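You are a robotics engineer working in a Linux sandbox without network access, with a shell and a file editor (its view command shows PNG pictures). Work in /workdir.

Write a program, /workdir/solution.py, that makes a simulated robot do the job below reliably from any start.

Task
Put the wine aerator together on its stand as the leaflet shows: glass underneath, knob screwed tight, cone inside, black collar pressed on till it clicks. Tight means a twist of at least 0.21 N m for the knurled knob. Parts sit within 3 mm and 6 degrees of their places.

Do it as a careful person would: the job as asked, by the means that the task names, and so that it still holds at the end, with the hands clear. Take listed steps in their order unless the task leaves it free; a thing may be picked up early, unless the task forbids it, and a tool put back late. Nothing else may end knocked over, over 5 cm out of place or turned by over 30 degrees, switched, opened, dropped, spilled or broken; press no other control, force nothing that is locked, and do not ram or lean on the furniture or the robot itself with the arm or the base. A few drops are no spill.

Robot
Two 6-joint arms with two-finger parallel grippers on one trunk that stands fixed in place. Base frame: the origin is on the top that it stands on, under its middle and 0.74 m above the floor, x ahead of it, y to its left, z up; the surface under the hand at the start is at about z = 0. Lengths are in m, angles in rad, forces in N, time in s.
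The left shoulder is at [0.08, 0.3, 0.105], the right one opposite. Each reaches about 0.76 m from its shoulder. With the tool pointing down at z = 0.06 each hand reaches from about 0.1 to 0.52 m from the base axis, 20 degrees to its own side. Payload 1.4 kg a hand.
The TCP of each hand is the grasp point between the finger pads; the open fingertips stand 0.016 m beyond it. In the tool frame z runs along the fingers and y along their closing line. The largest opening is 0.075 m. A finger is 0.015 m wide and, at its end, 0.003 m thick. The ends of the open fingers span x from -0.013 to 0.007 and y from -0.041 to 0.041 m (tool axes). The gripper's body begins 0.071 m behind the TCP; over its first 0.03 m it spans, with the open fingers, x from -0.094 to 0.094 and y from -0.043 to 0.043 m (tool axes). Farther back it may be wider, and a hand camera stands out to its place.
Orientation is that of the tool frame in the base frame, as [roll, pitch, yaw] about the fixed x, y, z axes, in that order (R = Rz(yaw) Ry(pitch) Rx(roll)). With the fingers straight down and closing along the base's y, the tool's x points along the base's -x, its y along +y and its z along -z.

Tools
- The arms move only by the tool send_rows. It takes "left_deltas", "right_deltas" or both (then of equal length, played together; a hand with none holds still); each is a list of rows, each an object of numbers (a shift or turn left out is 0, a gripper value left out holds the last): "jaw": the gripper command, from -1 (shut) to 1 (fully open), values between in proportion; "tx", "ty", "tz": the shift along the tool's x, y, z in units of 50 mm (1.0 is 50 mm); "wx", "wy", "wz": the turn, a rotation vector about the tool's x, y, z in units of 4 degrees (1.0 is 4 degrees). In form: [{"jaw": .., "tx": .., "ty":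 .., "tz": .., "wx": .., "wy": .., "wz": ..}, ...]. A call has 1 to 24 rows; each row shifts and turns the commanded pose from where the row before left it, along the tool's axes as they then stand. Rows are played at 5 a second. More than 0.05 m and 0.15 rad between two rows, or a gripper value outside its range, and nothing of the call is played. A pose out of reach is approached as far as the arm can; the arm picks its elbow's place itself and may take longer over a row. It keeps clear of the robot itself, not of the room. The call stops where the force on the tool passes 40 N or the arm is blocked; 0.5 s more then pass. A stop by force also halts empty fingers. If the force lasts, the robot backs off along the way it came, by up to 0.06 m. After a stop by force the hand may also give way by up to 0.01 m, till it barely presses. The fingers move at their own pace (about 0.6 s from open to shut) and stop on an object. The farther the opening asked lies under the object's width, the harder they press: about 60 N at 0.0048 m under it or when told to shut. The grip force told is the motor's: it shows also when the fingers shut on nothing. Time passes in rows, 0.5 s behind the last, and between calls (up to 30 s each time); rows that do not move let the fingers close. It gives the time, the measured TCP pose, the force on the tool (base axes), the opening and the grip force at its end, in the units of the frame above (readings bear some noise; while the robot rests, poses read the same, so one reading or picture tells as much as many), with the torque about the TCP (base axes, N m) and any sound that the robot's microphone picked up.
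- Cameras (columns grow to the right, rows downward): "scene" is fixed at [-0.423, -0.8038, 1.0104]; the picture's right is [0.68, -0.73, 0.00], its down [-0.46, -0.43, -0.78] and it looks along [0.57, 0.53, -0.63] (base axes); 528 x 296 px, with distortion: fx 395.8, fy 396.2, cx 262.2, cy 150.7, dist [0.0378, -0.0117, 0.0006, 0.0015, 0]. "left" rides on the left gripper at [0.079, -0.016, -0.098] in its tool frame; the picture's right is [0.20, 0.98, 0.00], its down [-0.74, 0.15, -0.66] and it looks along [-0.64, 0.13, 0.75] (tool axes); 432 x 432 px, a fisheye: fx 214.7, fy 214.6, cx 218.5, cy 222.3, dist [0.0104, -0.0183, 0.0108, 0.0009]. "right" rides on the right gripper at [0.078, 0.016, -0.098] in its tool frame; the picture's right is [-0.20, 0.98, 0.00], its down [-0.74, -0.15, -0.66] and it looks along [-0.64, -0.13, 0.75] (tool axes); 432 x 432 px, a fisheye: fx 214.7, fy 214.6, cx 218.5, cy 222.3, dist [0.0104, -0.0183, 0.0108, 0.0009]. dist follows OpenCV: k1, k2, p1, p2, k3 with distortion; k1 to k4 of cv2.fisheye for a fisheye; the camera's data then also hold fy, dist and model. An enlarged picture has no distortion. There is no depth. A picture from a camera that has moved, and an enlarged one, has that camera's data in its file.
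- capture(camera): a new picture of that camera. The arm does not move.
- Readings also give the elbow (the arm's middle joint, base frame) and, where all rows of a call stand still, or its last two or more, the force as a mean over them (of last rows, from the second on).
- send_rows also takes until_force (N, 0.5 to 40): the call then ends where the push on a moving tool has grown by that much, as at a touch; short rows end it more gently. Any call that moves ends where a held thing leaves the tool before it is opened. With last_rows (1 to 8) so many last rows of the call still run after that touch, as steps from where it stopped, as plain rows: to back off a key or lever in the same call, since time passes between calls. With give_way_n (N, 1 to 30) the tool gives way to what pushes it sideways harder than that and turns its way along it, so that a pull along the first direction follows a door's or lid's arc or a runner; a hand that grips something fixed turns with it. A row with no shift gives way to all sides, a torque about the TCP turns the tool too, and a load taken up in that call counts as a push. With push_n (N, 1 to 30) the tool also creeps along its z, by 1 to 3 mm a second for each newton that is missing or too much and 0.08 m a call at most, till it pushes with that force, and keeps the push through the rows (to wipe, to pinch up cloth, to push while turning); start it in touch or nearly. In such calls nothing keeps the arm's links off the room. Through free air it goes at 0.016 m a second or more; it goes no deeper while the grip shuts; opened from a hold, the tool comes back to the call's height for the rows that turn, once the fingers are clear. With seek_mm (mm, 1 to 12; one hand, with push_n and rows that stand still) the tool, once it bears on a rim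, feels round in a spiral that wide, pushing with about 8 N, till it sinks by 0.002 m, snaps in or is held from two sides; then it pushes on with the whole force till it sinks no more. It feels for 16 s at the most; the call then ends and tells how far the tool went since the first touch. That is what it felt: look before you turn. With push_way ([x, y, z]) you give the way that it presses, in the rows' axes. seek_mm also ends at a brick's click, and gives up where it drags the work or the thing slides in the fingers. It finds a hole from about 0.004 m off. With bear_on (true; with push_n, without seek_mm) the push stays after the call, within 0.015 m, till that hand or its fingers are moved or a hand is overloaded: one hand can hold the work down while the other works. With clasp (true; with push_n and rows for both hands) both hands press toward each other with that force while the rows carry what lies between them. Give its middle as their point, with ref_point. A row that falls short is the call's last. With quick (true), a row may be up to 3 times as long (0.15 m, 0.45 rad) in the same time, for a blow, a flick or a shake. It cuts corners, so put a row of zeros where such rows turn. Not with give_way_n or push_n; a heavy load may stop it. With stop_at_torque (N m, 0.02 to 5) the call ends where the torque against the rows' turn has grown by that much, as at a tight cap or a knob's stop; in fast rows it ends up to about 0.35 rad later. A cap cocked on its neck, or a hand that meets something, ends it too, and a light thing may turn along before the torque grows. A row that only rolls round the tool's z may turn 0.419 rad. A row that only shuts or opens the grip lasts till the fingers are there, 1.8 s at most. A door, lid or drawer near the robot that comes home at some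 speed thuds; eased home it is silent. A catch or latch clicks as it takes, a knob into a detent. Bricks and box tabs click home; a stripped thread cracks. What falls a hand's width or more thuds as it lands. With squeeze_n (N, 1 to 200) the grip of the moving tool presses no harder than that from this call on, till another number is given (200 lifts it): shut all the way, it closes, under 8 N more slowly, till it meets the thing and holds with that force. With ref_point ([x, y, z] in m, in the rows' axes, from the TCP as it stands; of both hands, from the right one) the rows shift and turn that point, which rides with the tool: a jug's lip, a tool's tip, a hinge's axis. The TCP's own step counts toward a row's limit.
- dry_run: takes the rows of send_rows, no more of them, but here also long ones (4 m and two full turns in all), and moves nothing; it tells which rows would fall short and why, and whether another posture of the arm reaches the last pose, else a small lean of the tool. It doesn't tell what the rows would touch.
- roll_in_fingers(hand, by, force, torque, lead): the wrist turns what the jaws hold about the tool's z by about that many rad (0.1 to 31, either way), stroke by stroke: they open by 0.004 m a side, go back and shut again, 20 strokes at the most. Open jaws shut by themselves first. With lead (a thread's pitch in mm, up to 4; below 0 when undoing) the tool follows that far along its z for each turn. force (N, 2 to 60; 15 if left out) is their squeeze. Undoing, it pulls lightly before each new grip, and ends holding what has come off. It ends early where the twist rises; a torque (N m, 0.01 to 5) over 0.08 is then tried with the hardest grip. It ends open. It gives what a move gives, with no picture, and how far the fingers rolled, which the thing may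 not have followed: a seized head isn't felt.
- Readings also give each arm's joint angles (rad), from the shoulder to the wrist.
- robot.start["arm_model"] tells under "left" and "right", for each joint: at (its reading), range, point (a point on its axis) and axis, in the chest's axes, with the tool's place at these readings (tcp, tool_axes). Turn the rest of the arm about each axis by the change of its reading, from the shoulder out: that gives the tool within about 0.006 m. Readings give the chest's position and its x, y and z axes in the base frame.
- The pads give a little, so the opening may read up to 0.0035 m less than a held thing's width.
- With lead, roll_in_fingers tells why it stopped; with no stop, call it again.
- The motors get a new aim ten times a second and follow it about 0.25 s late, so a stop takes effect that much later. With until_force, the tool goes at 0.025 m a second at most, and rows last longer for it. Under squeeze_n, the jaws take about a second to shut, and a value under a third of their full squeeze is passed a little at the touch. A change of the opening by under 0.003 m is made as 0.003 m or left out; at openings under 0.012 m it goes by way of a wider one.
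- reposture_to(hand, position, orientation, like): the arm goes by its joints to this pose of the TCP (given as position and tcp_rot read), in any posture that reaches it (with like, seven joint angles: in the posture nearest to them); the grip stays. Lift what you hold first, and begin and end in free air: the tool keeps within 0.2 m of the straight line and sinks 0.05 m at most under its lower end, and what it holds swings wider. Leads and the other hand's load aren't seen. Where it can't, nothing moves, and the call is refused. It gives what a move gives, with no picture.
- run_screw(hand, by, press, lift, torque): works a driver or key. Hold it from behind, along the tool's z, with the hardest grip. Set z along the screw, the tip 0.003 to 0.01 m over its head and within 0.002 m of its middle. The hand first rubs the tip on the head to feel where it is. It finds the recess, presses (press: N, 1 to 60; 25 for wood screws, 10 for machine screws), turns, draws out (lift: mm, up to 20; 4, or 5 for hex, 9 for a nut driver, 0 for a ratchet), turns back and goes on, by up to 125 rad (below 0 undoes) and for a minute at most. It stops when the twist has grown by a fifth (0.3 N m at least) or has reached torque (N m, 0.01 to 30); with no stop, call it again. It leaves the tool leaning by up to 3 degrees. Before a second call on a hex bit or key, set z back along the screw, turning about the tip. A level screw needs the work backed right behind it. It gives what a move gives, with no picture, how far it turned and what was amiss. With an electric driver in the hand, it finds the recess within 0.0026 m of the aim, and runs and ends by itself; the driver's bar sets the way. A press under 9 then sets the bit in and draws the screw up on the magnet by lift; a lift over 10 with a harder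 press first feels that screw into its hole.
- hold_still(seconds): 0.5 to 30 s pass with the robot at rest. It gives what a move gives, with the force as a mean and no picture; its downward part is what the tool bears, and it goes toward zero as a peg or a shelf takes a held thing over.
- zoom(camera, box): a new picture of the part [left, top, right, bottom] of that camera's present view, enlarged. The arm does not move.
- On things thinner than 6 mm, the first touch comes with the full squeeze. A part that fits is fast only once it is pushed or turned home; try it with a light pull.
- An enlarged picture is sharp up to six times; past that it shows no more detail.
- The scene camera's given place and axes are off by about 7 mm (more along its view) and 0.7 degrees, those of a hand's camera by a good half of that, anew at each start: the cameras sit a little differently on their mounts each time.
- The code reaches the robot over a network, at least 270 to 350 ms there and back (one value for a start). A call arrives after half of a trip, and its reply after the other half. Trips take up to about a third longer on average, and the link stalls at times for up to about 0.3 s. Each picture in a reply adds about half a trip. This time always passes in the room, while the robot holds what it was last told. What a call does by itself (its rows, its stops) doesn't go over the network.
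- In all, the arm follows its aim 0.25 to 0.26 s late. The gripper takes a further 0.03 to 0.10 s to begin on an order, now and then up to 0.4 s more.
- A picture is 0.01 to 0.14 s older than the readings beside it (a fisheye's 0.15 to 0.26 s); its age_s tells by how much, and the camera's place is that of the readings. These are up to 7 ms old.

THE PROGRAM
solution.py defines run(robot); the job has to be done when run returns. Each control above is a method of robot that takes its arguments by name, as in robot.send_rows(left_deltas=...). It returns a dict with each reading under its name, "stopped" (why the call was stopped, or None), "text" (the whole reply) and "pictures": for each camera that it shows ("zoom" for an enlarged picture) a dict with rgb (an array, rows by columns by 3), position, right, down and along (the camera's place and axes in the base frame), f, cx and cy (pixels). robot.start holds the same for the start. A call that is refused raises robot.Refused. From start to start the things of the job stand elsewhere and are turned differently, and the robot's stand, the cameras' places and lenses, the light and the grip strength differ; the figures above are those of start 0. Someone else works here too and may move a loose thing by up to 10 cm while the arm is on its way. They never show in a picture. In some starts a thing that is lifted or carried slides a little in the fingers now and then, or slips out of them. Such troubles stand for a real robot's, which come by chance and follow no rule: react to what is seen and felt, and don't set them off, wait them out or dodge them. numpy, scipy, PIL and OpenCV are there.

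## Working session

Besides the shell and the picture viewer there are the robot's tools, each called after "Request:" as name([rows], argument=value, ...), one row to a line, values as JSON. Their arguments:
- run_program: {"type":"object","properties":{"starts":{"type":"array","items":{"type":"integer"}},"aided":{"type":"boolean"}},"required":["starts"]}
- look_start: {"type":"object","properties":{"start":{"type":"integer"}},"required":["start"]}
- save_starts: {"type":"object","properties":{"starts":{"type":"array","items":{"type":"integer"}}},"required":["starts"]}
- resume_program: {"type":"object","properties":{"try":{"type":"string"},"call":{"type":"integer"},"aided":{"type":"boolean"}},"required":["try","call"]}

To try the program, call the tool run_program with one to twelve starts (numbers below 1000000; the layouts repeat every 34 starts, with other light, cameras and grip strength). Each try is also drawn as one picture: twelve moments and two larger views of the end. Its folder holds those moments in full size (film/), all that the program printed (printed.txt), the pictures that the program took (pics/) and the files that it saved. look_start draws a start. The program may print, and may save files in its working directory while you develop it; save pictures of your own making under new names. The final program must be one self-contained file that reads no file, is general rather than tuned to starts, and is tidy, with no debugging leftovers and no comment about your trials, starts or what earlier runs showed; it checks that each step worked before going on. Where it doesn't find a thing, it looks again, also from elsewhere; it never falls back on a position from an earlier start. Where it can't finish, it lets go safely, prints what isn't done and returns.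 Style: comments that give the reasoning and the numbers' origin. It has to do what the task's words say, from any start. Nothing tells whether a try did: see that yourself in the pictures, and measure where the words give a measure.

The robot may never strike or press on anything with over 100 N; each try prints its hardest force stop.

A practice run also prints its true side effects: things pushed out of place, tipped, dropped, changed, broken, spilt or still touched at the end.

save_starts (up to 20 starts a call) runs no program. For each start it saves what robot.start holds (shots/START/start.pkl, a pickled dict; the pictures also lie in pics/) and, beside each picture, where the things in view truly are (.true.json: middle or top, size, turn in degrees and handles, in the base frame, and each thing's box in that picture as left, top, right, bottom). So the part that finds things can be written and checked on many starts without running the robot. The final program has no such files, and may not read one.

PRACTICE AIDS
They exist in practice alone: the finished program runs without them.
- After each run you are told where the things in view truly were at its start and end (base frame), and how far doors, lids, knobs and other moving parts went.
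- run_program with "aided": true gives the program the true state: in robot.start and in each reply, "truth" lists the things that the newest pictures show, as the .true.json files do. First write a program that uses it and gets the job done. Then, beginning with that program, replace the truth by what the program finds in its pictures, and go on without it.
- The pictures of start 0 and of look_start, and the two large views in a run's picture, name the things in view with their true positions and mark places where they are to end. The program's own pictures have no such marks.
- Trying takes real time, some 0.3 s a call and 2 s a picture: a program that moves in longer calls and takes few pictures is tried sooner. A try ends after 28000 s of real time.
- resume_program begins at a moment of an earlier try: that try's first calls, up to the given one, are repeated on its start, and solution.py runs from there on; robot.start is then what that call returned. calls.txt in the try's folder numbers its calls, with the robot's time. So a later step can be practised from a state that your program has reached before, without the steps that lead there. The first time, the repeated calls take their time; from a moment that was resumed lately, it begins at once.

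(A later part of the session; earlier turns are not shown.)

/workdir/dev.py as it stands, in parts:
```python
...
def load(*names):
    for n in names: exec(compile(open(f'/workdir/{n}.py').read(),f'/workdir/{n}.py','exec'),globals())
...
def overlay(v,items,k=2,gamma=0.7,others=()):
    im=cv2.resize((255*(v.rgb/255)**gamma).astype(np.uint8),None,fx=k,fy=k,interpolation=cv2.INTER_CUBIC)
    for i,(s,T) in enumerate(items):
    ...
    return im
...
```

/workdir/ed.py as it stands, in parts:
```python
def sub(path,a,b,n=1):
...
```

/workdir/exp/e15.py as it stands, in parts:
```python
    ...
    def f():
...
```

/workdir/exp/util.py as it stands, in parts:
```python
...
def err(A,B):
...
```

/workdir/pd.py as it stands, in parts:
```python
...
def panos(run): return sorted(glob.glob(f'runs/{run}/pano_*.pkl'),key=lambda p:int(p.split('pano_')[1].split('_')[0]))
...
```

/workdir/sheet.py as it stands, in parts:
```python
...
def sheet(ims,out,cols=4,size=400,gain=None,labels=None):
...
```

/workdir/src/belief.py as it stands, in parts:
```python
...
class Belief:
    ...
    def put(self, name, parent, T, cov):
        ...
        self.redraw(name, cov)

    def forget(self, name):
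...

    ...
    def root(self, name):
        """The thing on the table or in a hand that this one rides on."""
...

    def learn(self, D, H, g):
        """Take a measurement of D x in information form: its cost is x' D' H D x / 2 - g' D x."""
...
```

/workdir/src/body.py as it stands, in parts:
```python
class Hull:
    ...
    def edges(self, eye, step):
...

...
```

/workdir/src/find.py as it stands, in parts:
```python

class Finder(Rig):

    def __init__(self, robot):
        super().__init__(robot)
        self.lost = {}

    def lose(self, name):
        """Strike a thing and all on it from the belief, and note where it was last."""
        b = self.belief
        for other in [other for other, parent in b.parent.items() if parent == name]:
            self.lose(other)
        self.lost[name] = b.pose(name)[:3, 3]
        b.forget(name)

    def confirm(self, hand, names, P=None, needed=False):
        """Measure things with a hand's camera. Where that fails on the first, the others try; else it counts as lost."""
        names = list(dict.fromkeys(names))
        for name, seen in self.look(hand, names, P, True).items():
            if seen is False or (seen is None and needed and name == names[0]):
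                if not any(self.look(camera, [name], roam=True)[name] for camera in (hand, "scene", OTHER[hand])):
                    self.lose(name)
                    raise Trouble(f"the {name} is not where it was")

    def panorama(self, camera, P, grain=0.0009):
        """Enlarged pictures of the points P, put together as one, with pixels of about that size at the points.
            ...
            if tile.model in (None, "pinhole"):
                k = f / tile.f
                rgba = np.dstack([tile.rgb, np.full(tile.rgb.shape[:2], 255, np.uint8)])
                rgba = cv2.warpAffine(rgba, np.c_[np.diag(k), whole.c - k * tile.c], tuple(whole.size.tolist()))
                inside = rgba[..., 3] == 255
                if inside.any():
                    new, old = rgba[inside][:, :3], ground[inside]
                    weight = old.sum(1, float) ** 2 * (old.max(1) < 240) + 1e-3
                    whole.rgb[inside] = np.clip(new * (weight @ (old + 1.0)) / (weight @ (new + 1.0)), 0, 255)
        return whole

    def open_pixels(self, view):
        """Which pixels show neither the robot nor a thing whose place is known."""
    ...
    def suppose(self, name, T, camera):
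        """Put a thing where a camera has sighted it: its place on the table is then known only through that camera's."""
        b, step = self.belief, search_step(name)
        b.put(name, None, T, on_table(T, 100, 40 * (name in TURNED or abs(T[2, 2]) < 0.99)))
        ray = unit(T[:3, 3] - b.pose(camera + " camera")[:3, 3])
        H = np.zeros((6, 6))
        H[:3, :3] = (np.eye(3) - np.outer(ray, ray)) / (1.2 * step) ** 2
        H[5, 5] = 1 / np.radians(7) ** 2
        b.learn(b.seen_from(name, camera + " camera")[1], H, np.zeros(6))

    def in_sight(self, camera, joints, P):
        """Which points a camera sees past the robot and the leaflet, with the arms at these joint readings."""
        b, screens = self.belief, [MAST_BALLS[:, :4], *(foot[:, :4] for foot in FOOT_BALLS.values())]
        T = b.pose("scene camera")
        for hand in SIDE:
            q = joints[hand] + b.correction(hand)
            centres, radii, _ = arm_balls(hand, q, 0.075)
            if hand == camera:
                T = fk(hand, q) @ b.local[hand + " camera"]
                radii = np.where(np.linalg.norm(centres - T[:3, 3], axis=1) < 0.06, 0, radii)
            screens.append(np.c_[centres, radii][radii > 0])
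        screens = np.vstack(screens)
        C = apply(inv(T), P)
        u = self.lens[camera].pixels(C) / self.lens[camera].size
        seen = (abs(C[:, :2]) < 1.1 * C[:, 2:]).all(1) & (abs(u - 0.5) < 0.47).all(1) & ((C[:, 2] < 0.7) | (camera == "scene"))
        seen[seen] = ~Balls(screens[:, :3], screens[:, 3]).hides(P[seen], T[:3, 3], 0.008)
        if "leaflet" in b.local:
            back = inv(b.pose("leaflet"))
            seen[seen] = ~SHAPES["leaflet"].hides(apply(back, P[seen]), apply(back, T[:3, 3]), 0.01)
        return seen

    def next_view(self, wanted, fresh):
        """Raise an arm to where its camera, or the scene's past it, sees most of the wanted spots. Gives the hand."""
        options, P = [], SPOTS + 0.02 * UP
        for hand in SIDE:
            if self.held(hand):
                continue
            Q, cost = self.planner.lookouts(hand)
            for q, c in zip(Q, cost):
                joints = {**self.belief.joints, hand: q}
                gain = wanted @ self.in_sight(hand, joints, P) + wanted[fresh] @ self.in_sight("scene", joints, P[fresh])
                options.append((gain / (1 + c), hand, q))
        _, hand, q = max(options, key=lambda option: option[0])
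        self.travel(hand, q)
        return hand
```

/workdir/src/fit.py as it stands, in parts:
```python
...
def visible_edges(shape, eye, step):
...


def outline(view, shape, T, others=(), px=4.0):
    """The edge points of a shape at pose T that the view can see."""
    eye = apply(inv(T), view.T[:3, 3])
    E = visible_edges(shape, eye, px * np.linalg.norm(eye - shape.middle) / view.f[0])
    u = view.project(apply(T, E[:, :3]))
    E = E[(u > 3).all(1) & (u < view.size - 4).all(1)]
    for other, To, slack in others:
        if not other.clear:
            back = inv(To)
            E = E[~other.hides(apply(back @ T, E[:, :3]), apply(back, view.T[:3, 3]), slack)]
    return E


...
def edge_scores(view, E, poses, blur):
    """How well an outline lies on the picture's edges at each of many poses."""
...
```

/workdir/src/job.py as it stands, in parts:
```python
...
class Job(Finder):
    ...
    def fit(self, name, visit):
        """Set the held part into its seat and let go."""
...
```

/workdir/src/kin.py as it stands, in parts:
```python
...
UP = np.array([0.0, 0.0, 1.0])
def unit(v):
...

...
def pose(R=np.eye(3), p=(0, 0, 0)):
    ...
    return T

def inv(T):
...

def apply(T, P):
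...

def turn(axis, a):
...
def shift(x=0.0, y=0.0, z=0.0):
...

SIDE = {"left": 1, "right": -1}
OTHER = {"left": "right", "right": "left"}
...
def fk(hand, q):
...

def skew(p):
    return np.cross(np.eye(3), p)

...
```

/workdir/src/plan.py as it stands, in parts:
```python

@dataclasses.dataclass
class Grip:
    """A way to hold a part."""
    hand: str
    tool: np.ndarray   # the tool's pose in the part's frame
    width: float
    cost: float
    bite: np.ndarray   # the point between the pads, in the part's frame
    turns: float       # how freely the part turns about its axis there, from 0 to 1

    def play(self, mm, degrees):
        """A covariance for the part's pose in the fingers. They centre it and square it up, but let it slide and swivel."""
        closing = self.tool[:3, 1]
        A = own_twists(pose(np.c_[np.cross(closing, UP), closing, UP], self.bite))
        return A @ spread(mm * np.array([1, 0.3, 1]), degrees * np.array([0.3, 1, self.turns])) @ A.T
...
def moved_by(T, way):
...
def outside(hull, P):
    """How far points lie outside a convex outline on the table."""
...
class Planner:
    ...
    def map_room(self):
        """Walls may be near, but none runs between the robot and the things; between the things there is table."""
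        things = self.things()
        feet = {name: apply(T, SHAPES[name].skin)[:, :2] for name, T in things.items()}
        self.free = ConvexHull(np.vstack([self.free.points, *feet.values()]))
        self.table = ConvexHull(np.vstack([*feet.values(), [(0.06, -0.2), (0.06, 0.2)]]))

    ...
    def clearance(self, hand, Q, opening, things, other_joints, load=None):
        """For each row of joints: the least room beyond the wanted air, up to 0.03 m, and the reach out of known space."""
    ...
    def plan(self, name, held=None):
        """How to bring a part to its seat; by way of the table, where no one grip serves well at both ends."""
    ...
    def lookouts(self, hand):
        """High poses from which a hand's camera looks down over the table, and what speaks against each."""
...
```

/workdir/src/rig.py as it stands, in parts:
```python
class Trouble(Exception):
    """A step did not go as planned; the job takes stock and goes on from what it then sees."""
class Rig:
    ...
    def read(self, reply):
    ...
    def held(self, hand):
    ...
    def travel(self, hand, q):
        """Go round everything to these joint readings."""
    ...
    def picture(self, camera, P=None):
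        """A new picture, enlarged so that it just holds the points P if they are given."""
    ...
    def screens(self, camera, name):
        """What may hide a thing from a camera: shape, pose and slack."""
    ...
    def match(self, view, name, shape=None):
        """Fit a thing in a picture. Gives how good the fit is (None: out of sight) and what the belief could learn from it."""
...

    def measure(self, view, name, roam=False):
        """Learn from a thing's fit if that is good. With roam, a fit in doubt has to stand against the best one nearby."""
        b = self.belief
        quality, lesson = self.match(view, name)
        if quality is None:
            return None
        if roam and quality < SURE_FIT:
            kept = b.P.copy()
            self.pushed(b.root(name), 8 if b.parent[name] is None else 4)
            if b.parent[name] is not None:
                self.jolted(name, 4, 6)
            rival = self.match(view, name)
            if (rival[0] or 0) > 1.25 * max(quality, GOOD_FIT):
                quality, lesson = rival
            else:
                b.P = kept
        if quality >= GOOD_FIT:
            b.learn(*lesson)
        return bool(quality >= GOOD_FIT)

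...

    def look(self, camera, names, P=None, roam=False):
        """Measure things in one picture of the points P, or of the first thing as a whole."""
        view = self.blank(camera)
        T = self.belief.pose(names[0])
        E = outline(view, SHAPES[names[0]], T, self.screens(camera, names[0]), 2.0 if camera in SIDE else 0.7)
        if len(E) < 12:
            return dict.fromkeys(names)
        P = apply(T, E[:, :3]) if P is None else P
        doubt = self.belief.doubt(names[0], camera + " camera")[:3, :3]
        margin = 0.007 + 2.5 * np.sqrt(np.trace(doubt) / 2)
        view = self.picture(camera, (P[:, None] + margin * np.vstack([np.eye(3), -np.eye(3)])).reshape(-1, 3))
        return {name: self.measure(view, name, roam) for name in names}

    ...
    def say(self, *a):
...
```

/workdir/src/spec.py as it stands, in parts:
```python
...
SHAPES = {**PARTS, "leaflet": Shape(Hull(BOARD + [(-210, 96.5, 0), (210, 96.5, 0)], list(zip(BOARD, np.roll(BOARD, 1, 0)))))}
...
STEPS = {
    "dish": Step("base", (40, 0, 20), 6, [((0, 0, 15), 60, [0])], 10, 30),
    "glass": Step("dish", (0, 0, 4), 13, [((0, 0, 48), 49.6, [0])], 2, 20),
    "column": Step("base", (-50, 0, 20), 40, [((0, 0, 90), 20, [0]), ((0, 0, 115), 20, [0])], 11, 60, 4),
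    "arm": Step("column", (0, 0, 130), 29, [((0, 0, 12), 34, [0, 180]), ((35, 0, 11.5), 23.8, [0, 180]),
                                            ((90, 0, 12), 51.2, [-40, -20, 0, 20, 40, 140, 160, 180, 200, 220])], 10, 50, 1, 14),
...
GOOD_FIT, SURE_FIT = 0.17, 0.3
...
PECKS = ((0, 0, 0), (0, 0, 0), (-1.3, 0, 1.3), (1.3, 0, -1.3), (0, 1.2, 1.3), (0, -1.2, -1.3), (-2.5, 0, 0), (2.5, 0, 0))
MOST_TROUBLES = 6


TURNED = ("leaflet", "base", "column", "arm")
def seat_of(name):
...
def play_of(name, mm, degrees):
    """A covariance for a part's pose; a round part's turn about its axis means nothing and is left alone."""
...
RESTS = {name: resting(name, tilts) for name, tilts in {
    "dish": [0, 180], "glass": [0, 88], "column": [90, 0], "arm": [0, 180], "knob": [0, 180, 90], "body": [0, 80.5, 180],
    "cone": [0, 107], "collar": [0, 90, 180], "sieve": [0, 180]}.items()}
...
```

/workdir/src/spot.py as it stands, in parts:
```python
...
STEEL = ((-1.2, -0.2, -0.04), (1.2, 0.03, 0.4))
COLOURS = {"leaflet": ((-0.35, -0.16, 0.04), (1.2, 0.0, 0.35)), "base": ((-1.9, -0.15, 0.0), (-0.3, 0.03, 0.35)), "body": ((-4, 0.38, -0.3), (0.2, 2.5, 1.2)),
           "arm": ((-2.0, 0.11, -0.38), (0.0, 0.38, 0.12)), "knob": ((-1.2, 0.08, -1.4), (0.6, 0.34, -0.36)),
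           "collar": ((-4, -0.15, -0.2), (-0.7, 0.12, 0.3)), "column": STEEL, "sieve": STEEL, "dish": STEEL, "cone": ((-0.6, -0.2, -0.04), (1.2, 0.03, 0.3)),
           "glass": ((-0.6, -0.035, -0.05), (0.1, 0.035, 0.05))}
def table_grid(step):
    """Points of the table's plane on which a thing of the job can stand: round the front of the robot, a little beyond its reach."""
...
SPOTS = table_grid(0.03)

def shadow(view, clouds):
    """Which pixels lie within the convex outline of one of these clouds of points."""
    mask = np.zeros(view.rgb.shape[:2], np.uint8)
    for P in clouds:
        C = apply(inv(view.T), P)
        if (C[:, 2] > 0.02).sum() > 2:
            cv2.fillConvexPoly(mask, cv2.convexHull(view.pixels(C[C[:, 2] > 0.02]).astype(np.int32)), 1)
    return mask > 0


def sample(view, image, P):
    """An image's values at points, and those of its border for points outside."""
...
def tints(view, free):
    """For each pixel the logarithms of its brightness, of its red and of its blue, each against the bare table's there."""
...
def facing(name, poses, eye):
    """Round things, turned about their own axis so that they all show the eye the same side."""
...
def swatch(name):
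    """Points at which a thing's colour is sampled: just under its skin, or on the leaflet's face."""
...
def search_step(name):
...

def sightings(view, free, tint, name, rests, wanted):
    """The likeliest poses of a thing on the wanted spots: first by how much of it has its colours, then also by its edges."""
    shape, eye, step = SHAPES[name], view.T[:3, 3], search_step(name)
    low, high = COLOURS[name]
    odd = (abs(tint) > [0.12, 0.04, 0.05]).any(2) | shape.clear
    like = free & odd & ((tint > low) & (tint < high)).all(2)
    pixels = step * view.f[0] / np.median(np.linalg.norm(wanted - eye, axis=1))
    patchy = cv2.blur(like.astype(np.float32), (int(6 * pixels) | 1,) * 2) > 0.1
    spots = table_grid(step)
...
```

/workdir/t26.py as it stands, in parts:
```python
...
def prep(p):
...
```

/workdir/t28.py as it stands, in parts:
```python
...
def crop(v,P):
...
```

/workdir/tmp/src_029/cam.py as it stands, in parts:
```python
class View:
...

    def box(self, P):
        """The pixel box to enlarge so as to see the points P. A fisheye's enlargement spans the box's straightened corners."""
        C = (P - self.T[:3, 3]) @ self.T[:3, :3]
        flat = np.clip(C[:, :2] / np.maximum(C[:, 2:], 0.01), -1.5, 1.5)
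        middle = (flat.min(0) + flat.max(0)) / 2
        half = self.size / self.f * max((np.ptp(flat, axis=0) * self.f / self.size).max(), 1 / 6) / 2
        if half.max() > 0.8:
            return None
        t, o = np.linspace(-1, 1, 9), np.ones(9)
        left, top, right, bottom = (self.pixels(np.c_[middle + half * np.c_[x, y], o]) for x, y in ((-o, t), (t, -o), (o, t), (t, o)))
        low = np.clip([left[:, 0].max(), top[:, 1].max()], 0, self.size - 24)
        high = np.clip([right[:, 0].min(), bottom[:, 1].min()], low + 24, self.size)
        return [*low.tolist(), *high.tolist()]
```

View /workdir/tmp/a.png

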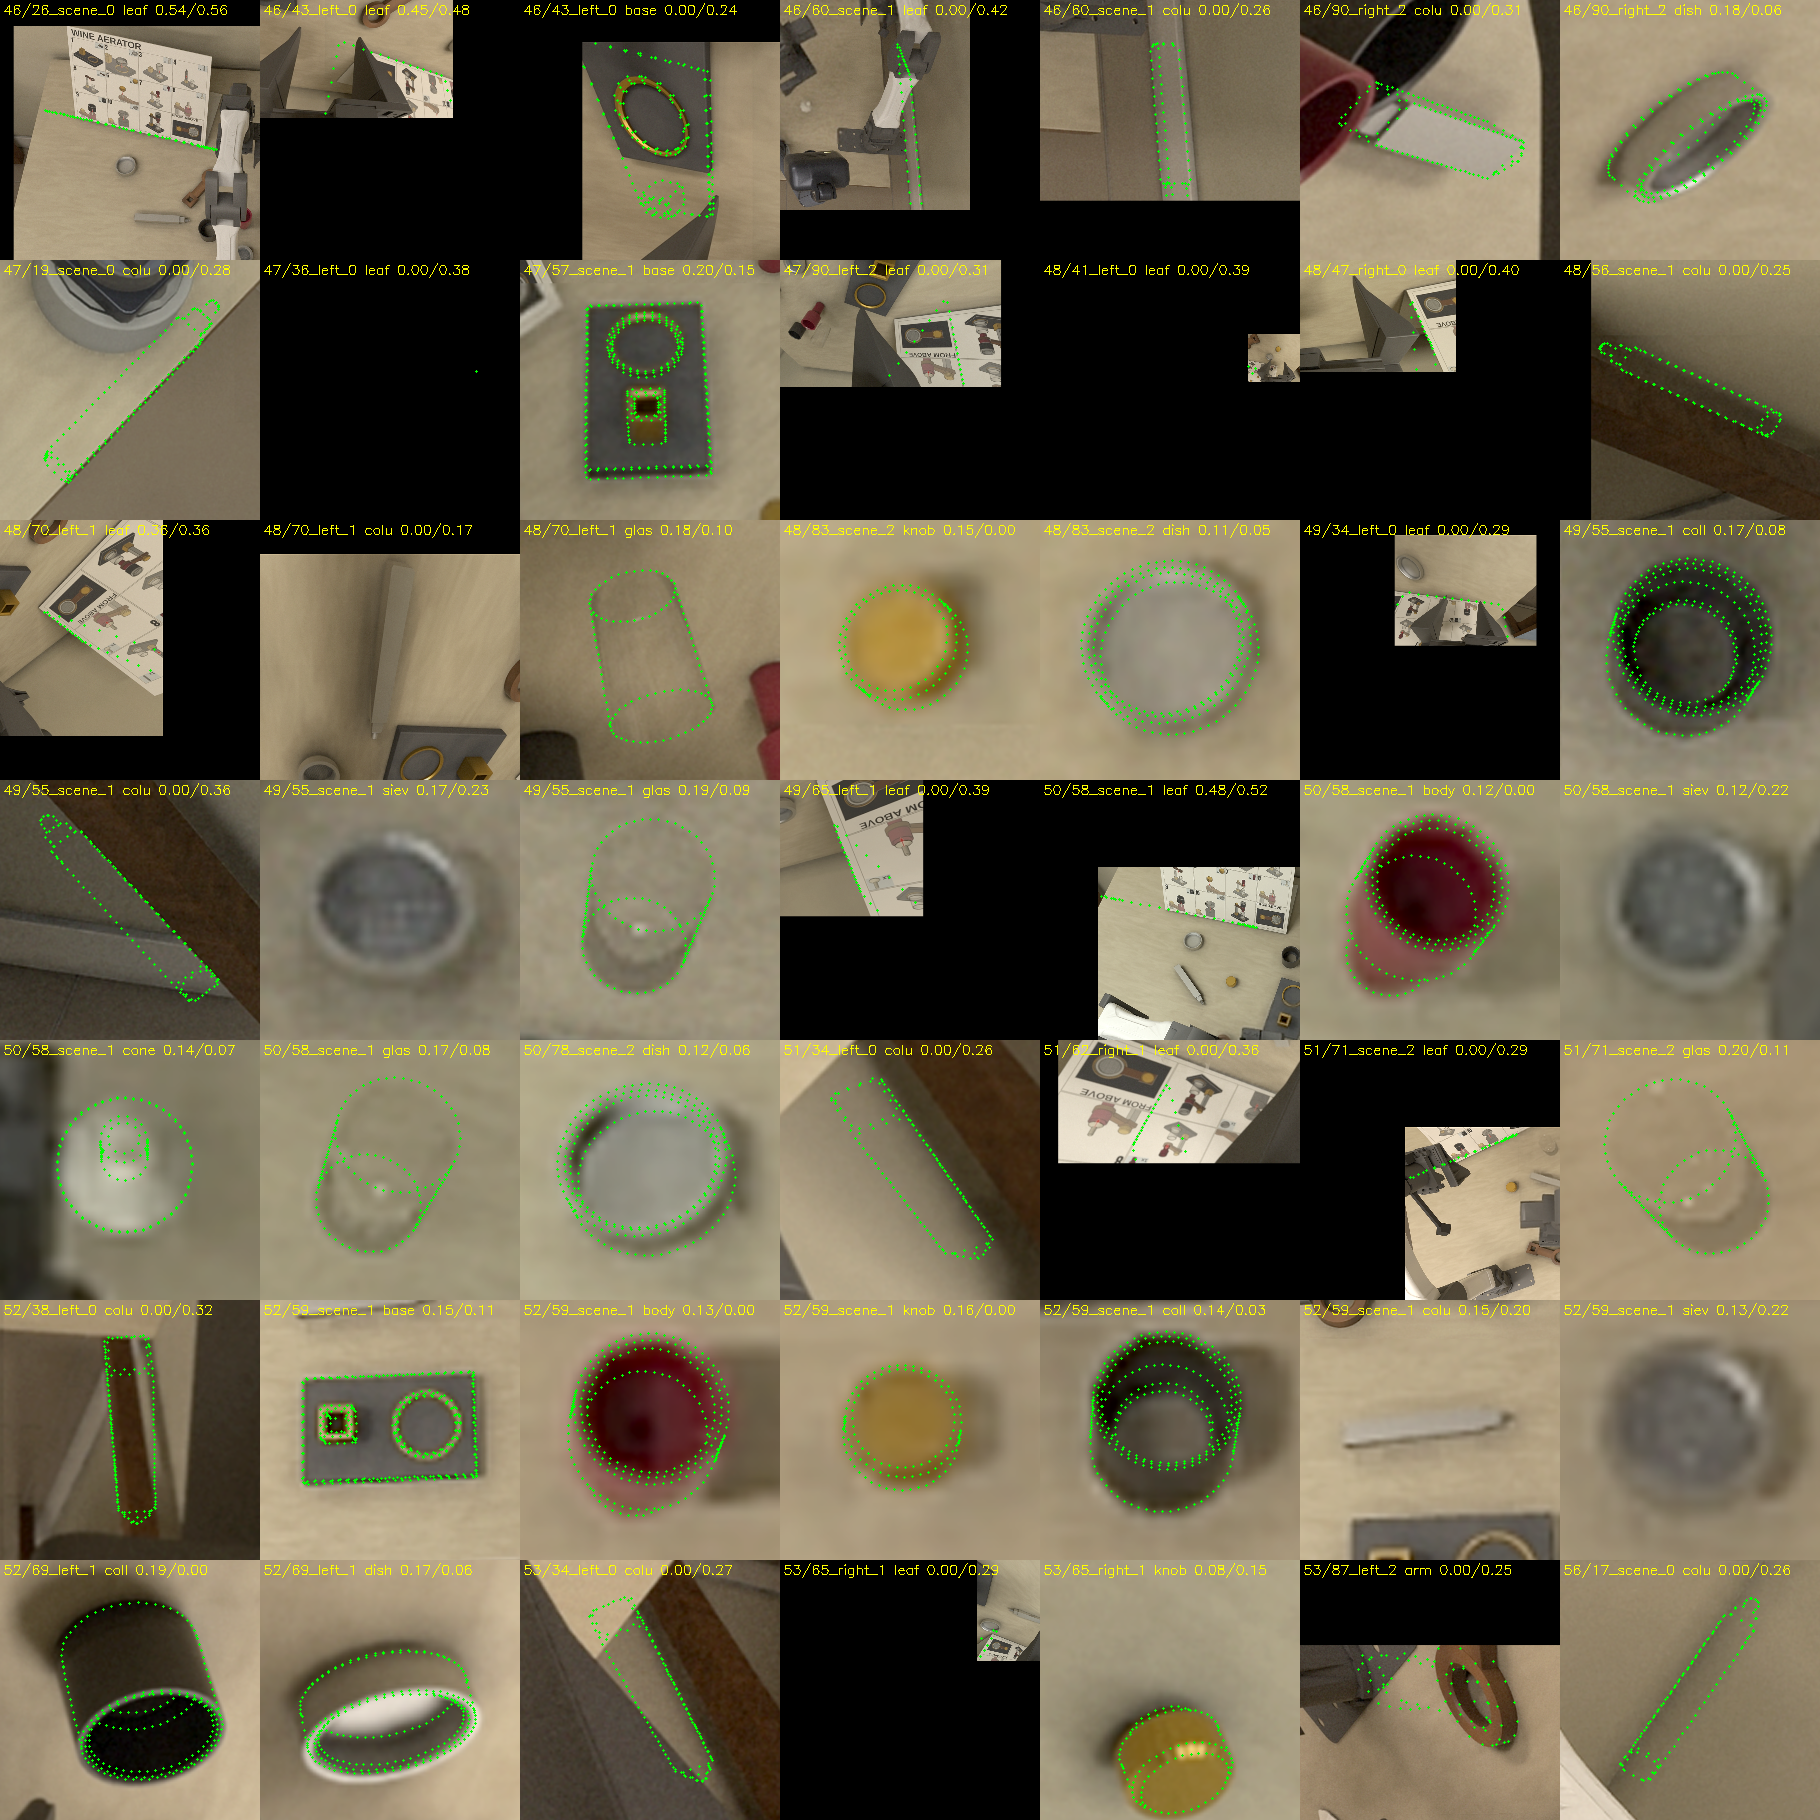

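```bash
cd /workdir && export OMP_NUM_THREADS=1 OPENBLAS_NUM_THREADS=1; ulimit -v 2500000; cp src/find.py tmp/find_old.py; python - <<'E'
from ed import sub
s=open('src/spot.py').read()
s=s[:s.index('def sightings')]+'''def stands_alone(view, free, tint, name, T):
    """Whether there is mostly bare table round a thing, as there isn't round a skirting board or a table's leg."""
    P, step = apply(T, SHAPES[name].skin), search_step(name)
    inner, outer = (shadow(view, [padded(P, k * step)]) for k in (1.5, 4))
    ring = tint[outer & ~inner & free]
    return name == "leaflet" or (len(ring) > 0 and (abs(ring) < [0.8, 0.05, 0.06]).all(1).mean() > 0.7)


def sightings(view, free, tint, name, rests, wanted):
    """The likeliest poses of a thing on the wanted spots: first by how much of it has its colours, then also by its edges."""
    shape, eye, step = SHAPES[name], view.T[:3, 3], search_step(name)
    low, high = COLOURS[name]
    odd = (abs(tint) > [0.12, 0.04, 0.05]).any(2) | shape.clear
    like = free & odd & ((tint > low) & (tint < high)).all(2)
    pixels = step * view.f[0] / np.median(np.linalg.norm(wanted - eye, axis=1))
    patchy = cv2.blur(like.astype(np.float32), (int(6 * pixels) | 1,) * 2) > 0.1
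    spots = table_grid(step)
    spots = spots[cKDTree(wanted).query(spots)[0] < 0.03 + 3 * step]
    found = []
    for rest in rests:
        P = spots[sample(view, patchy, spots + apply(rest, shape.middle))]
        n = int(5 * shape.radius / step) if turnable(name, rest) else 1
        for T in turn(2, np.arange(n) * 2 * np.pi / n) @ rest:
            shown, share = sample(view, np.dstack([free, like]), P[:, None] + apply(T, swatch(name))).mean(1).T
            good = (shown > (0.4 if name == "leaflet" else 0.7)) & (share > 0.5 * shown)
            if name == "leaflet":
                good &= unit(eye - P) @ T[:3, :3] @ [0, -0.89, 0.45] > 0.3
            found.append((moved_by(T, P[good]), share[good] / shown[good]))
    poses, score = map(np.concatenate, zip(*found))
    if not len(poses):
        return []
    poses = facing(name, poses, eye)
    eyes = apply(inv(poses), eye[None])[:, 0]
    sides = np.unique(np.rint(3 * unit(eyes - shape.middle)), axis=0, return_inverse=True)[1]
    for side in np.unique(sides):
        group = sides == side
        E = visible_edges(shape, eyes[group].mean(0), step)
        score[group] *= edge_scores(view, E, poses[group], float(np.clip(2 ** np.round(np.log2(pixels / 2)), 1, 16)))
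    ends = apply(poses, [shape.low, shape.high] * np.array([name in TURNED, name == "leaflet", 1]))
    best, least = [], 0.02
    for _ in range(12):
        i = score.argmax()
        if score[i] > least and len(best) < 3 and stands_alone(view, free, tint, name, poses[i]):
            best.append(poses[i])
            least = max(least, 0.6 * score[i])
        score[np.linalg.norm(ends - ends[i], axis=2).max(1) < 2 * step + 0.5 * shape.radius] = 0
    return best


def rivals(name, T, tumbled):
    """What else a sighting could be: the column end for end, the dish for the sieve, a fallen part the other way up."""
    if name == "column" and abs(T[2, 2]) < 0.5:
        return [(name, T @ shift(z=z) @ turn(0, np.pi) @ shift(z=-z)) for z in (0.065, 0.08)]
    if turnable(name, T):
        return []
    kinds = ("dish", "sieve") if name in ("dish", "sieve") else (name,)
    return [(kind, moved_by(rest, T[:3, 3] * [1, 1, 0])) for kind in kinds for rest in RESTS[kind][:3 if tumbled else 1]
            if not turnable(kind, rest) and (kind != name or rest[2, 2] * T[2, 2] < 0)]
'''
s=s.replace('''def shadow(view''','''def turnable(name, T):
    """Whether it shows how a thing in this pose is turned on the table."""
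    return name in TURNED or abs(T[2, 2]) < 0.99


def shadow(view''')
open('src/spot.py','w').write(s)
sub('src/kin.py','def skew(p):','''def padded(P, margin):
    return (P[:, None] + margin * np.vstack([np.eye(3), -np.eye(3)])).reshape(-1, 3)

def skew(p):''')
sub('src/rig.py','(P[:, None] + margin * np.vstack([np.eye(3), -np.eye(3)])).reshape(-1, 3)','padded(P, margin)')
sub('src/spot.py','"column": STEEL, "sieve": STEEL, "dish": STEEL,','"column": STEEL, "dish": STEEL, "sieve": STEEL,')
sub('src/spec.py','"arm": [0, 180]','"arm": [0]')
sub('src/find.py','''                    whole.rgb[inside] = np.clip(new * (weight @ (old + 1.0)) / (weight @ (new + 1.0)), 0, 255)
        return whole''','''                    whole.rgb[inside] = np.clip(new * (weight @ (old + 1.0)) / (weight @ (new + 1.0)), 0, 255)
        return whole.halved()''')
sub('src/cam.py','''    def box(self''','''    def halved(self):
        """The same view with half as many pixels each way, and so with half the grain."""
        half = copy.copy(self)
        half.size, half.f, half.c = self.size // 2, self.f / 2, (self.c - 0.5) / 2
        half.rgb = cv2.resize(self.rgb[:2 * half.size[1], :2 * half.size[0]], tuple(half.size.tolist()), interpolation=cv2.INTER_AREA)
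        return half

    def box(self''')
sub('src/find.py','40 * (name in TURNED or abs(T[2, 2]) < 0.99)','40 * turnable(name, T)')
sub('src/find.py','''    def in_sight(self''','''    def trial(self, view, name, T):
        """How well a thing fits near pose T, weighted by how much of it shows, and the belief that would follow from it."""
        b, kept = self.belief, copy.deepcopy(vars(self.belief))
        self.suppose(name, T, view.camera)
        merit, lesson = self.match(view, name)
        if merit:
            b.learn(*lesson)
            view.T, T = b.pose(view.camera + " camera"), b.pose(name)
            merit *= len(outline(view, SHAPES[name], T, self.screens(view.camera, name))) / len(outline(view, SHAPES[name], T, margin=-np.inf))
        after = dict(vars(b))
        vars(b).update(kept)
        return (merit or 0) * (1 if T[2, 2] > -0.9 else 0.9), name, after

    def identify(self, camera, name, poses, least, tumbled):
        """Enlarge each sighting, and take the one that fits best, if it fits well and better than its rivals."""
        best = least, name, None
        for T in poses:
            view = self.picture(camera, padded(apply(T, SHAPES[name].skin), 0.012 + 3 * search_step(name)))
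            fits = [self.trial(view, name, T)]
            if fits[0][0] > 0.7 * least:
                fits += [self.trial(view, *rival) for rival in rivals(name, T, tumbled)]
            top = max(fits, key=lambda fit: fit[0])
            if top[1] == name and top[0] > best[0]:
                best = top
            self.say("sighted", camera, name, T[:2, 3].round(3), [(round(fit[0], 2), fit[1]) for fit in fits])
        if best[2]:
            vars(self.belief).update(best[2])
            del self.lost[name]

    def scan(self, camera, spots, strictness):
        """Look for the missing things on these spots with one camera."""
        b = self.belief
        if camera in SIDE:
            view = self.picture(camera)
            for name in ("base", "arm", "body", "collar", "column", "dish"):
                if name in b.local:
                    self.measure(view, name)
        view = self.panorama(camera, np.vstack([spots, spots + (0.2 if "leaflet" in self.lost else 0.09) * UP]))
        if view is None:
            return
        tint = tints(view, self.open_pixels(view))
        for name in [name for name in COLOURS if name in self.lost]:
            view.T, tumbled = b.pose(camera + " camera"), self.lost[name].fell or strictness < 0.9
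            poses = sightings(view, self.open_pixels(view), tint, name, RESTS[name][:3 if tumbled else 1], spots)
            self.identify(camera, name, poses, strictness * (0.31 if name in TURNED else 0.22), tumbled)

    def in_sight(self''')
sub('src/fit.py','def outline(view, shape, T, others=(), px=4.0):','def outline(view, shape, T, others=(), px=4.0, margin=3):')
sub('src/fit.py','E = E[(u > 3).all(1) & (u < view.size - 4).all(1)]','E = E[(u > margin).all(1) & (u < view.size - 1 - margin).all(1)]')
sub('src/find.py','''class Finder(Rig):

    def __init__(self, robot):
        super().__init__(robot)
        self.lost = {}
''','''@dataclasses.dataclass
class Trace:
    """What is known of a missing thing."""
    place: np.ndarray = None   # where it was last, if it has been seen at all
    seat: np.ndarray = None    # how it sat on the part that takes it, if it may still be there
    fell: bool = False


class Finder(Rig):

    def __init__(self, robot):
        super().__init__(robot)
        self.lost = {name: Trace() for name in SHAPES}
''')
sub('src/find.py','''        self.lost[name] = b.pose(name)[:3, 3]
''','''        held = b.parent[name] in SIDE
        self.lost[name] = Trace(b.pose(name)[:3, 3], seat_of(name) if held else b.parent[name] and b.local[name], b.parent[name] is not None)
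''')
s=open('src/find.py').read()
s=s[:s.index('    def next_view')]+'''    def next_view(self, wanted, fresh):
        """Raise an arm to where its camera, or the scene's past it, sees most of the wanted spots. Gives the hand."""
        options, P = [], SPOTS + 0.02 * UP
        for hand in SIDE:
            for q, cost in zip(*self.planner.lookouts(hand)):
                joints = {**self.belief.joints, hand: q}
                gain = wanted @ self.in_sight(hand, joints, P) + wanted[fresh] @ self.in_sight("scene", joints, P[fresh])
                options.append((gain / (1 + cost) / (1 + 3 * bool(self.held(hand))), hand, q))
        if not options:
            raise Trouble("no arm can be raised to look round")
        _, hand, q = max(options, key=lambda option: option[0])
        now = self.belief.joints[hand]
        if fk(hand, now)[2, 3] < 0.2:
            # With things unseen about, a low hand first goes up and inward, and only then sideways.
            raised = np.r_[now[0], q[1:4], 0, 0]
            if self.planner.clearance(hand, raised[None], 0.075, self.planner.things(), self.belief.joints[OTHER[hand]])[0] > 0.01:
                self.travel(hand, raised)
        self.travel(hand, q)
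        return hand

    def check_seats(self, strictness):
        """A part that was on the stand, or over it, may be in its seat."""
        b = self.belief
        for name, step in STEPS.items():
            if name in self.lost and self.lost[name].seat is not None and step.on in b.local and b.root(step.on) == "base":
                b.put(name, step.on, self.lost[name].seat, play_of(name, [1, 1, 3], [2, 2, 3]))
                if any(self.look(camera, [name], least=0.22 * strictness)[name] for camera in ("scene", *SIDE)):
                    del self.lost[name]
                else:
                    b.forget(name)

    def find_lost(self):
        """Find all that is missing: first from where the cameras are, then from one raised pose after another.

        What was seen before is first looked for within 0.16 m: the 0.1 m that it may be moved, and its own size."""
        b, places = self.belief, [trace.place for trace in self.lost.values()]
        away = np.min([np.linalg.norm(SPOTS[:, :2] - p[:2], axis=1) * (1 if p is not None else 0) if p is not None else 0 * SPOTS[:, 0] for p in places], 0)
        wanted, fresh, cameras = 1 / (1 + (away / 0.13) ** 3), np.ones(len(SPOTS), bool), ("scene", *SIDE)
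        for k in range(LOOKS):
            strictness = min(1.0, 1.12 - 0.04 * k)
            for camera in cameras:
                seen = self.in_sight(camera, b.joints, SPOTS + 0.02 * UP) & (away < 0.16 + 0.4 * k)
                if self.lost and seen.any():
                    self.scan(camera, SPOTS[cKDTree(SPOTS[seen]).query(SPOTS)[0] < 0.07], strictness)
                wanted[seen & (fresh | (camera != "scene"))] *= 0.2
                fresh &= ~seen | (camera != "scene")
            self.check_seats(strictness)
            self.planner.map_room()
            if not self.lost or k == LOOKS - 1:
                break
            self.planner.floor = 0.09
            try:
                cameras = "scene", self.next_view(wanted / (1 + (np.maximum(outside(self.planner.table, SPOTS), 0) / 0.1) ** 2), fresh)
            finally:
                self.planner.floor = 0
        self.lost.pop("leaflet", None)
        if self.lost:
            raise Trouble(f"not found: {', '.join(self.lost)}")
'''
s=s.replace('''        away = np.min([np.linalg.norm(SPOTS[:, :2] - p[:2], axis=1) * (1 if p is not None else 0) if p is not None else 0 * SPOTS[:, 0] for p in places], 0)
''','''        away = np.min([np.zeros(len(SPOTS)) if p is None else np.linalg.norm(SPOTS[:, :2] - p[:2], axis=1) for p in places], 0)
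''')
open('src/find.py','w').write(s)
sub('src/spec.py','MOST_TROUBLES = 6','MOST_TROUBLES = 6\nLOOKS = 10')
sub('src/rig.py','def measure(self, view, name, roam=False):','def measure(self, view, name, roam=False, least=GOOD_FIT):')
sub('src/rig.py','''        if quality >= GOOD_FIT:
            b.learn(*lesson)
        return bool(quality >= GOOD_FIT)''','''        if quality >= least:
            b.learn(*lesson)
        return bool(quality >= least)''')
sub('src/rig.py','def look(self, camera, names, P=None, roam=False):','def look(self, camera, names, P=None, **options):')
sub('src/rig.py','self.measure(view, name, roam) for name in names','self.measure(view, name, **options) for name in names')
sub('src/find.py','self.look(hand, names, P, True)','self.look(hand, names, P, roam=True)')
sub('src/plan.py','[(0.06, -0.2), (0.06, 0.2)]','[(0.06, -0.2), (0.06, 0.2), (0.2, 0)]')
E
cat > t31.py <<'E'
"""scan() on stored panoramas, crops as zooms"""
from t28 import *
for run in sys.argv[1:]:
    known=None
    for p in panos(run)[:7]:
        v,j,things=prep(p); b=j.belief; t=time.time(); j.lost={n:Trace() for n in SHAPES}; log=[]
        def pic(cam,P=None):
            z=crop(v,P) if P is not None else copy.copy(v); return z
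        j.picture=pic; j.panorama=lambda *a: v.halved(); j.say=lambda *a: log.append(a)
        j.lens={c:View(x) for c,x in pickle.load(open('shots/0/start.pkl','rb'))['pictures'].items()}
        w=v.halved(); free=j.open_pixels(w); spots=SPOTS[sample(w,free,SPOTS)|sample(w,free,SPOTS+.1*UP)]
        if len(spots)<5: continue
        vis={n:sample(w,free,apply(T,SHAPES[n].skin)).mean() for n,T in things.items()}
        j.scan(v.camera,spots,1); bad=[]; miss=[]
        for n,S in SHAPES.items():
            if n in b.local:
                V=v.T@inv(b.pose(v.camera+' camera'))@b.pose(n); T=things.get(n)
                if T is None or not(np.linalg.norm(apply(V,S.middle)-apply(T,S.middle))<(.05 if n=='leaflet' else .02) and (n not in TURNED or V[:2,2*(n=='column')]@T[:2,2*(n=='column')]>.96)): bad.append((n,None if T is None else err(T,V),[a[3:] for a in log if a[2]==n]))
            elif vis.get(n,0)>(.5 if n=='leaflet' else .8): miss.append((n,[float(a[4][0][0]) for a in log if a[2]==n]))
        print(p[14:-4],'%.0fs'%(time.time()-t),len(log),'found',11-len(j.lost),'L'*('leaflet' in b.local),'miss',miss,*(['BAD',bad] if bad else []),flush=True)
E
(timeout 570 python t31.py 038_start{46,47,48,49,50,51} > tmp/o1.txt 2>&1 &  timeout 570 python t31.py 038_start{52,53,56,59,60,65} > tmp/o2.txt 2>&1; wait); cat tmp/o1.txt tmp/o2.txt | sed 's/pano_//; s/np.float64//g'
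```

```text
46/26_scene_0 10s 15 found 5 L miss [('dish', [0.18]), ('column', [0.18, 0.16, 0.22])]
46/43_left_0 5s 12 found 1  miss []
46/49_right_0 2s 14 found 0  miss []
46/60_scene_1 9s 14 found 3  miss []
46/71_left_1 3s 13 found 2  miss []
46/77_scene_2 2s 12 found 0  miss []
46/90_right_2 6s 12 found 3  miss [('dish', [0.19]), ('column', [0.07, 0.08, 0.16]), ('body', []), ('collar', []), ('sieve', [0.17])]
47/19_scene_0 6s 17 found 9 L miss []
47/36_left_0 5s 5 found 1  miss []
47/42_right_0 2s 16 found 2  miss []
47/57_scene_1 7s 21 found 6 L miss [('base', [0.2, 0.15])]
47/67_right_1 12s 13 found 5  miss []
47/76_scene_2 11s 15 found 4  miss []
47/90_left_2 8s 17 found 7  miss []
48/24_scene_0 7s 14 found 9 L miss []
48/41_left_0 4s 7 found 2  miss []
48/47_right_0 3s 8 found 2  miss []
48/56_scene_1 6s 9 found 2  miss []
48/70_left_1 9s 18 found 4  miss [('glass', [0.17, 0.05, 0.02]), ('column', [0.07, 0.08]), ('sieve', [0.05, 0.04, 0.04])]
48/83_scene_2 7s 14 found 6 L miss [('dish', [0.11]), ('knob', [0.14])]
48/91_right_2 4s 16 found 3  miss []
49/17_scene_0 7s 14 found 10 L miss []
49/34_left_0 6s 7 found 1  miss []
49/40_right_0 3s 11 found 3  miss []
49/55_scene_1 6s 10 found 3 L miss [('base', [0.3]), ('glass', [0.2]), ('collar', [0.17]), ('sieve', [0.17])]
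49/65_left_1 6s 13 found 7  miss []
49/74_scene_2 3s 15 found 0  miss []
49/88_right_2 13s 16 found 6  miss [('dish', [0.22, 0.17]), ('leaflet', [0.3, 0.18])]
50/25_scene_0 10s 17 found 10 L miss []
/workdir/src/fit.py:118: RuntimeWarning: invalid value encountered in divide
  out.append(maps[way, y, x] @ E[:, 6] / E[:, 6].sum())
50/42_left_0 4s 9 found 3  miss []
50/48_right_0 3s 16 found 2  miss []
50/58_scene_1 6s 14 found 5 L miss [('base', [0.23, 0.11]), ('glass', [0.17, 0.06]), ('body', [0.12]), ('cone', [0.13]), ('sieve', [0.12])]
50/68_left_1 4s 12 found 3  miss []
50/78_scene_2 7s 14 found 2  miss [('dish', [0.12]), ('column', [0.22, 0.16, 0.2]), ('knob', [0.2])]
50/92_right_2 12s 13 found 7  miss []
51/17_scene_0 6s 18 found 9 L miss []
51/34_left_0 4s 8 found 1  miss []
51/40_right_0 3s 12 found 3  miss []
51/52_scene_1 5s 15 found 9 L miss []
51/62_right_1 11s 12 found 1  miss [('glass', [0.04, 0.03, 0.03]), ('arm', [0.28])]
51/71_scene_2 4s 13 found 4  miss [('glass', [0.2, 0.06])]
51/81_left_2 3s 13 found 4 L miss []
52/21_scene_0 15s 15 found 9  miss []
52/38_left_0 2s 15 found 0  miss []
52/46_right_0 5s 17 found 3  miss [('body', [])]
52/59_scene_1 9s 16 found 3  miss [('base', [0.15, 0.11]), ('column', [0.15, 0.15, 0.2]), ('knob', [0.16]), ('body', [0.13]), ('collar', [0.14]), ('sieve', [0.13])]
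52/69_left_1 8s 22 found 2  miss [('base', [0.26, 0.14, 0.12]), ('dish', [0.14, 0.19]), ('glass', [0.14, 0.04, 0.15]), ('column', [0.28, 0.24, 0.17]), ('body', [0.19]), ('collar', [0.18])]
52/76_scene_2 3s 6 found 2  miss []
52/84_right_2 7s 14 found 4  miss []
53/17_scene_0 6s 17 found 9 L miss []
53/34_left_0 4s 6 found 0  miss []
53/42_right_0 2s 15 found 2  miss []
53/54_scene_1 3s 13 found 2  miss []
53/65_right_1 6s 9 found 2  miss [('knob', [0.15])]
53/73_scene_2 4s 5 found 1  miss []
53/87_left_2 12s 19 found 9  miss []
56/17_scene_0 6s 16 found 10 L miss []
56/34_left_0 4s 6 found 1  miss []
56/40_right_0 3s 14 found 2  miss []
56/49_scene_1 4s 10 found 4  miss []
56/59_right_1 6s 14 found 7 L miss []
56/65_scene_2 4s 4 found 0  miss []
56/78_left_2 6s 15 found 7  miss []
59/18_scene_0 13s 18 found 3 L miss [('dish', [0.21, 0.1]), ('arm', [0.18, 0.11]), ('knob', [0.0]), ('cone', [0.17]), ('sieve', [0.17, 0.2])]
59/35_left_0 8s 12 found 3  miss []
59/41_right_0 3s 16 found 0  miss []
59/55_scene_1 5s 14 found 7 L miss [('body', [0.08])]
59/69_left_1 7s 14 found 4  miss []
59/78_scene_2 2s 13 found 0  miss []
59/88_right_2 7s 12 found 8 L miss [('arm', [0.29])]
60/23_scene_0 11s 16 found 8 L miss []
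/workdir/src/fit.py:118: RuntimeWarning: invalid value encountered in divide
  out.append(maps[way, y, x] @ E[:, 6] / E[:, 6].sum())
60/40_left_0 6s 8 found 2  miss []
60/46_right_0 2s 12 found 3  miss []
60/56_scene_1 11s 12 found 3  miss [('sieve', [])]
60/66_right_1 13s 14 found 6  miss []
60/75_scene_2 5s 7 found 0  miss []
60/85_left_2 5s 14 found 7  miss []
65/19_scene_0 8s 16 found 9 L miss [('column', [0.19, 0.29, 0.17])]
65/36_left_0 5s 7 found 1  miss []
65/44_right_0 3s 14 found 2  miss []
65/51_scene_1 5s 17 found 3 L miss [('body', [0.12]), ('sieve', [0.07])]
65/65_left_1 5s 15 found 6  miss [('glass', [0.17, 0.04, 0.08])]
65/77_scene_2 8s 17 found 2 L miss []
65/87_right_2 18s 16 found 6  miss [('dish', [0.19]), ('leaflet', [0.3, 0.18, 0.27])]
```

```bash
cd /workdir && export OMP_NUM_THREADS=1 OPENBLAS_NUM_THREADS=1; ulimit -v 2500000; cat > t32.py <<'E'
from t28 import *
ims=[];lab=[]
for run,k in (('038_start46',0),('038_start59',0),('038_start65',0)):
    p=panos(run)[k]
    v,j,things=prep(p); b=j.belief; j.lost={n:Trace() for n in SHAPES}; T0=v.T.copy()
    j.picture=lambda cam,P=None: crop(v,P); j.panorama=lambda *a: v.halved(); j.say=lambda *a: None
    def note(view,name,T0_,T,q,m,n,cov):
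        U=things.get(name)
        if U is not None and np.linalg.norm(apply(U,SHAPES[name].middle)-apply(T,SHAPES[name].middle))<.04:
            print(run,name,round(q,2),round(m,1),n,err(T0_,T),'cam',err(T0,b.pose('scene camera')))
            if q<.3 or name=='leaflet': ims.append(overlay(view,[(SHAPES[name],T)],max(1,400//view.size[0]))); lab.append('%s %s %.2f'%(run[9:],name,q))
    j.note=note
    w=v.halved(); free=j.open_pixels(w); spots=SPOTS[sample(w,free,SPOTS)|sample(w,free,SPOTS+.1*UP)]
    j.scan(v.camera,spots,1)
sheet(ims[:24],'tmp/a.png',6,310,labels=lab)
E
timeout 300 python t32.py
```

```text
038_start46 leaflet 0.55 5.1 230 [  6.7   8.3 -16.8   0.5   1.8  -0. ] cam [0. 0. 0. 0. 0. 0.]
038_start46 arm 0.11 0.2 212 [ 2.   1.3 -1.3  0.  -0.   2.3] cam [ 0.1 -0.  -1.1 -0.2 -1.2 -0. ]
038_start46 knob 0.56 0.0 36 [-0.2 -0.1  0.8 -0.  -0.  -0. ] cam [ 0.1 -0.  -1.1 -0.2 -1.2 -0. ]
038_start46 column 0.56 0.0 71 [ 0.4 -0.2 -1.9 -0.   0.  -0.5] cam [ 0.1 -0.  -1.2 -0.2 -1.2 -0. ]
038_start46 column 0.41 0.8 71 [-4.  -1.6 -1.4 -0.  -0.  -2.5] cam [ 0.1 -0.  -1.2 -0.2 -1.2 -0. ]
038_start46 dish 0.27 0.3 135 [-1.8  0.  -3.  -0.  -0.   0. ] cam [ 0.1 -0.  -1.2 -0.2 -1.2 -0. ]
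038_start46 sieve 0.31 2.3 92 [ 6.8  3.7  3.8  0.  -0.  -0. ] cam [ 0.1 -0.  -1.2 -0.2 -1.2 -0. ]
038_start46 cone 0.32 0.1 69 [ 2.1 -1.  -2.3 -0.1  0.   0. ] cam [ 0.1 -0.  -1.2 -0.2 -1.2 -0. ]
038_start46 glass 0.35 0.4 112 [-0.9  0.9 -7.1  0.  -0.1 -0. ] cam [ 0.  -0.  -0.9 -0.2 -1.2 -0. ]
038_start59 base 0.18 0.5 799 [ 0.1 -5.6  6.8 -0.1 -0.   0.4] cam [  5.2  -5.6 -32.1  -1.3  -0.2   0. ]
038_start59 body 0.27 0.3 154 [ 1.9 -1.1 -5.1 -0.   0.2  0. ] cam [  3.9  -4.1 -24.3  -1.3  -0.2   0. ]
038_start59 arm 0.37 5.3 128 [  7.6 -12.4  -7.1  -0.    0.1   7.9] cam [  3.7  -3.9 -23.4  -1.3  -0.3  -0. ]
038_start59 dish 0.37 0.1 115 [-1.1 -1.  -0.1 -0.   0.   0. ] cam [  3.7  -3.9 -23.4  -1.3  -0.3  -0. ]
038_start59 dish 0.44 0.6 103 [ 3.3  2.7 -2.5 -0.   0.  -0. ] cam [  3.7  -3.9 -23.4  -1.3  -0.3  -0. ]
038_start59 sieve 0.31 0.0 112 [-1.1  0.8  1.9  0.  -0.   0. ] cam [  3.7  -3.9 -23.4  -1.3  -0.3  -0. ]
038_start59 cone 0.26 0.1 70 [-0.9  0.3 -1.  -0.   0.1  0. ] cam [  3.7  -3.9 -23.4  -1.3  -0.3  -0. ]
038_start65 leaflet 0.55 2.2 199 [10.7 10.5 -2.6 -0.2  1.   2.5] cam [0. 0. 0. 0. 0. 0.]
038_start65 base 0.37 0.7 785 [ 1.2 -5.8 -8.4  0.  -0.2  3. ] cam [ 1.2 -0.9 -5.3  0.1 -0.8 -0. ]
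038_start65 body 0.27 0.4 177 [ 2.4 -2.2 -7.8 -0.  -0.2 -0. ] cam [ 0.3 -0.3 -1.8  0.1 -0.7 -0. ]
038_start65 arm 0.38 0.7 260 [ 3.5 -5.3 -1.9 -0.   0.  -2.4] cam [-0.2 -0.   0.2  0.1 -0.7 -0. ]
038_start65 knob 0.41 0.0 74 [ 0.6  0.3 -1.1 -0.  -0.   0. ] cam [-0.3  0.1  0.6  0.1 -0.7 -0. ]
038_start65 collar 0.31 0.2 225 [-2.8 -0.6  5.6  0.1  0.  -0. ] cam [-0.4  0.1  0.7  0.1 -0.7 -0. ]
038_start65 column 0.3 0.2 176 [-0.8 -2.  -2.3 -0.   0.   1. ] cam [-0.1 -0.  -0.3  0.1 -0.7 -0. ]
038_start65 column 0.34 0.2 130 [ 0.8 -2.   0.2 -0.   0.   1. ] cam [-0.1 -0.  -0.3  0.1 -0.7 -0. ]
038_start65 column 0.24 5.7 199 [ 1.4 12.8  1.2 -0.   0.   0.9] cam [-0.1 -0.  -0.3  0.1 -0.7 -0. ]
038_start65 sieve 0.34 0.4 164 [-1.7  0.8  7.3 -0.1 -0.1  0. ] cam [-0.1 -0.  -0.3  0.1 -0.7 -0. ]
038_start65 cone 0.32 0.4 82 [ 4.6 -2.  -3.6  0.  -0.   0. ] cam [ 0.1 -0.2 -1.   0.1 -0.7 -0. ]
038_start65 glass 0.26 0.1 111 [-0.4 -1.3 -3.2 -0.  -0.  -0. ] cam [-0.  -0.1 -0.6  0.1 -0.7 -0. ]
```

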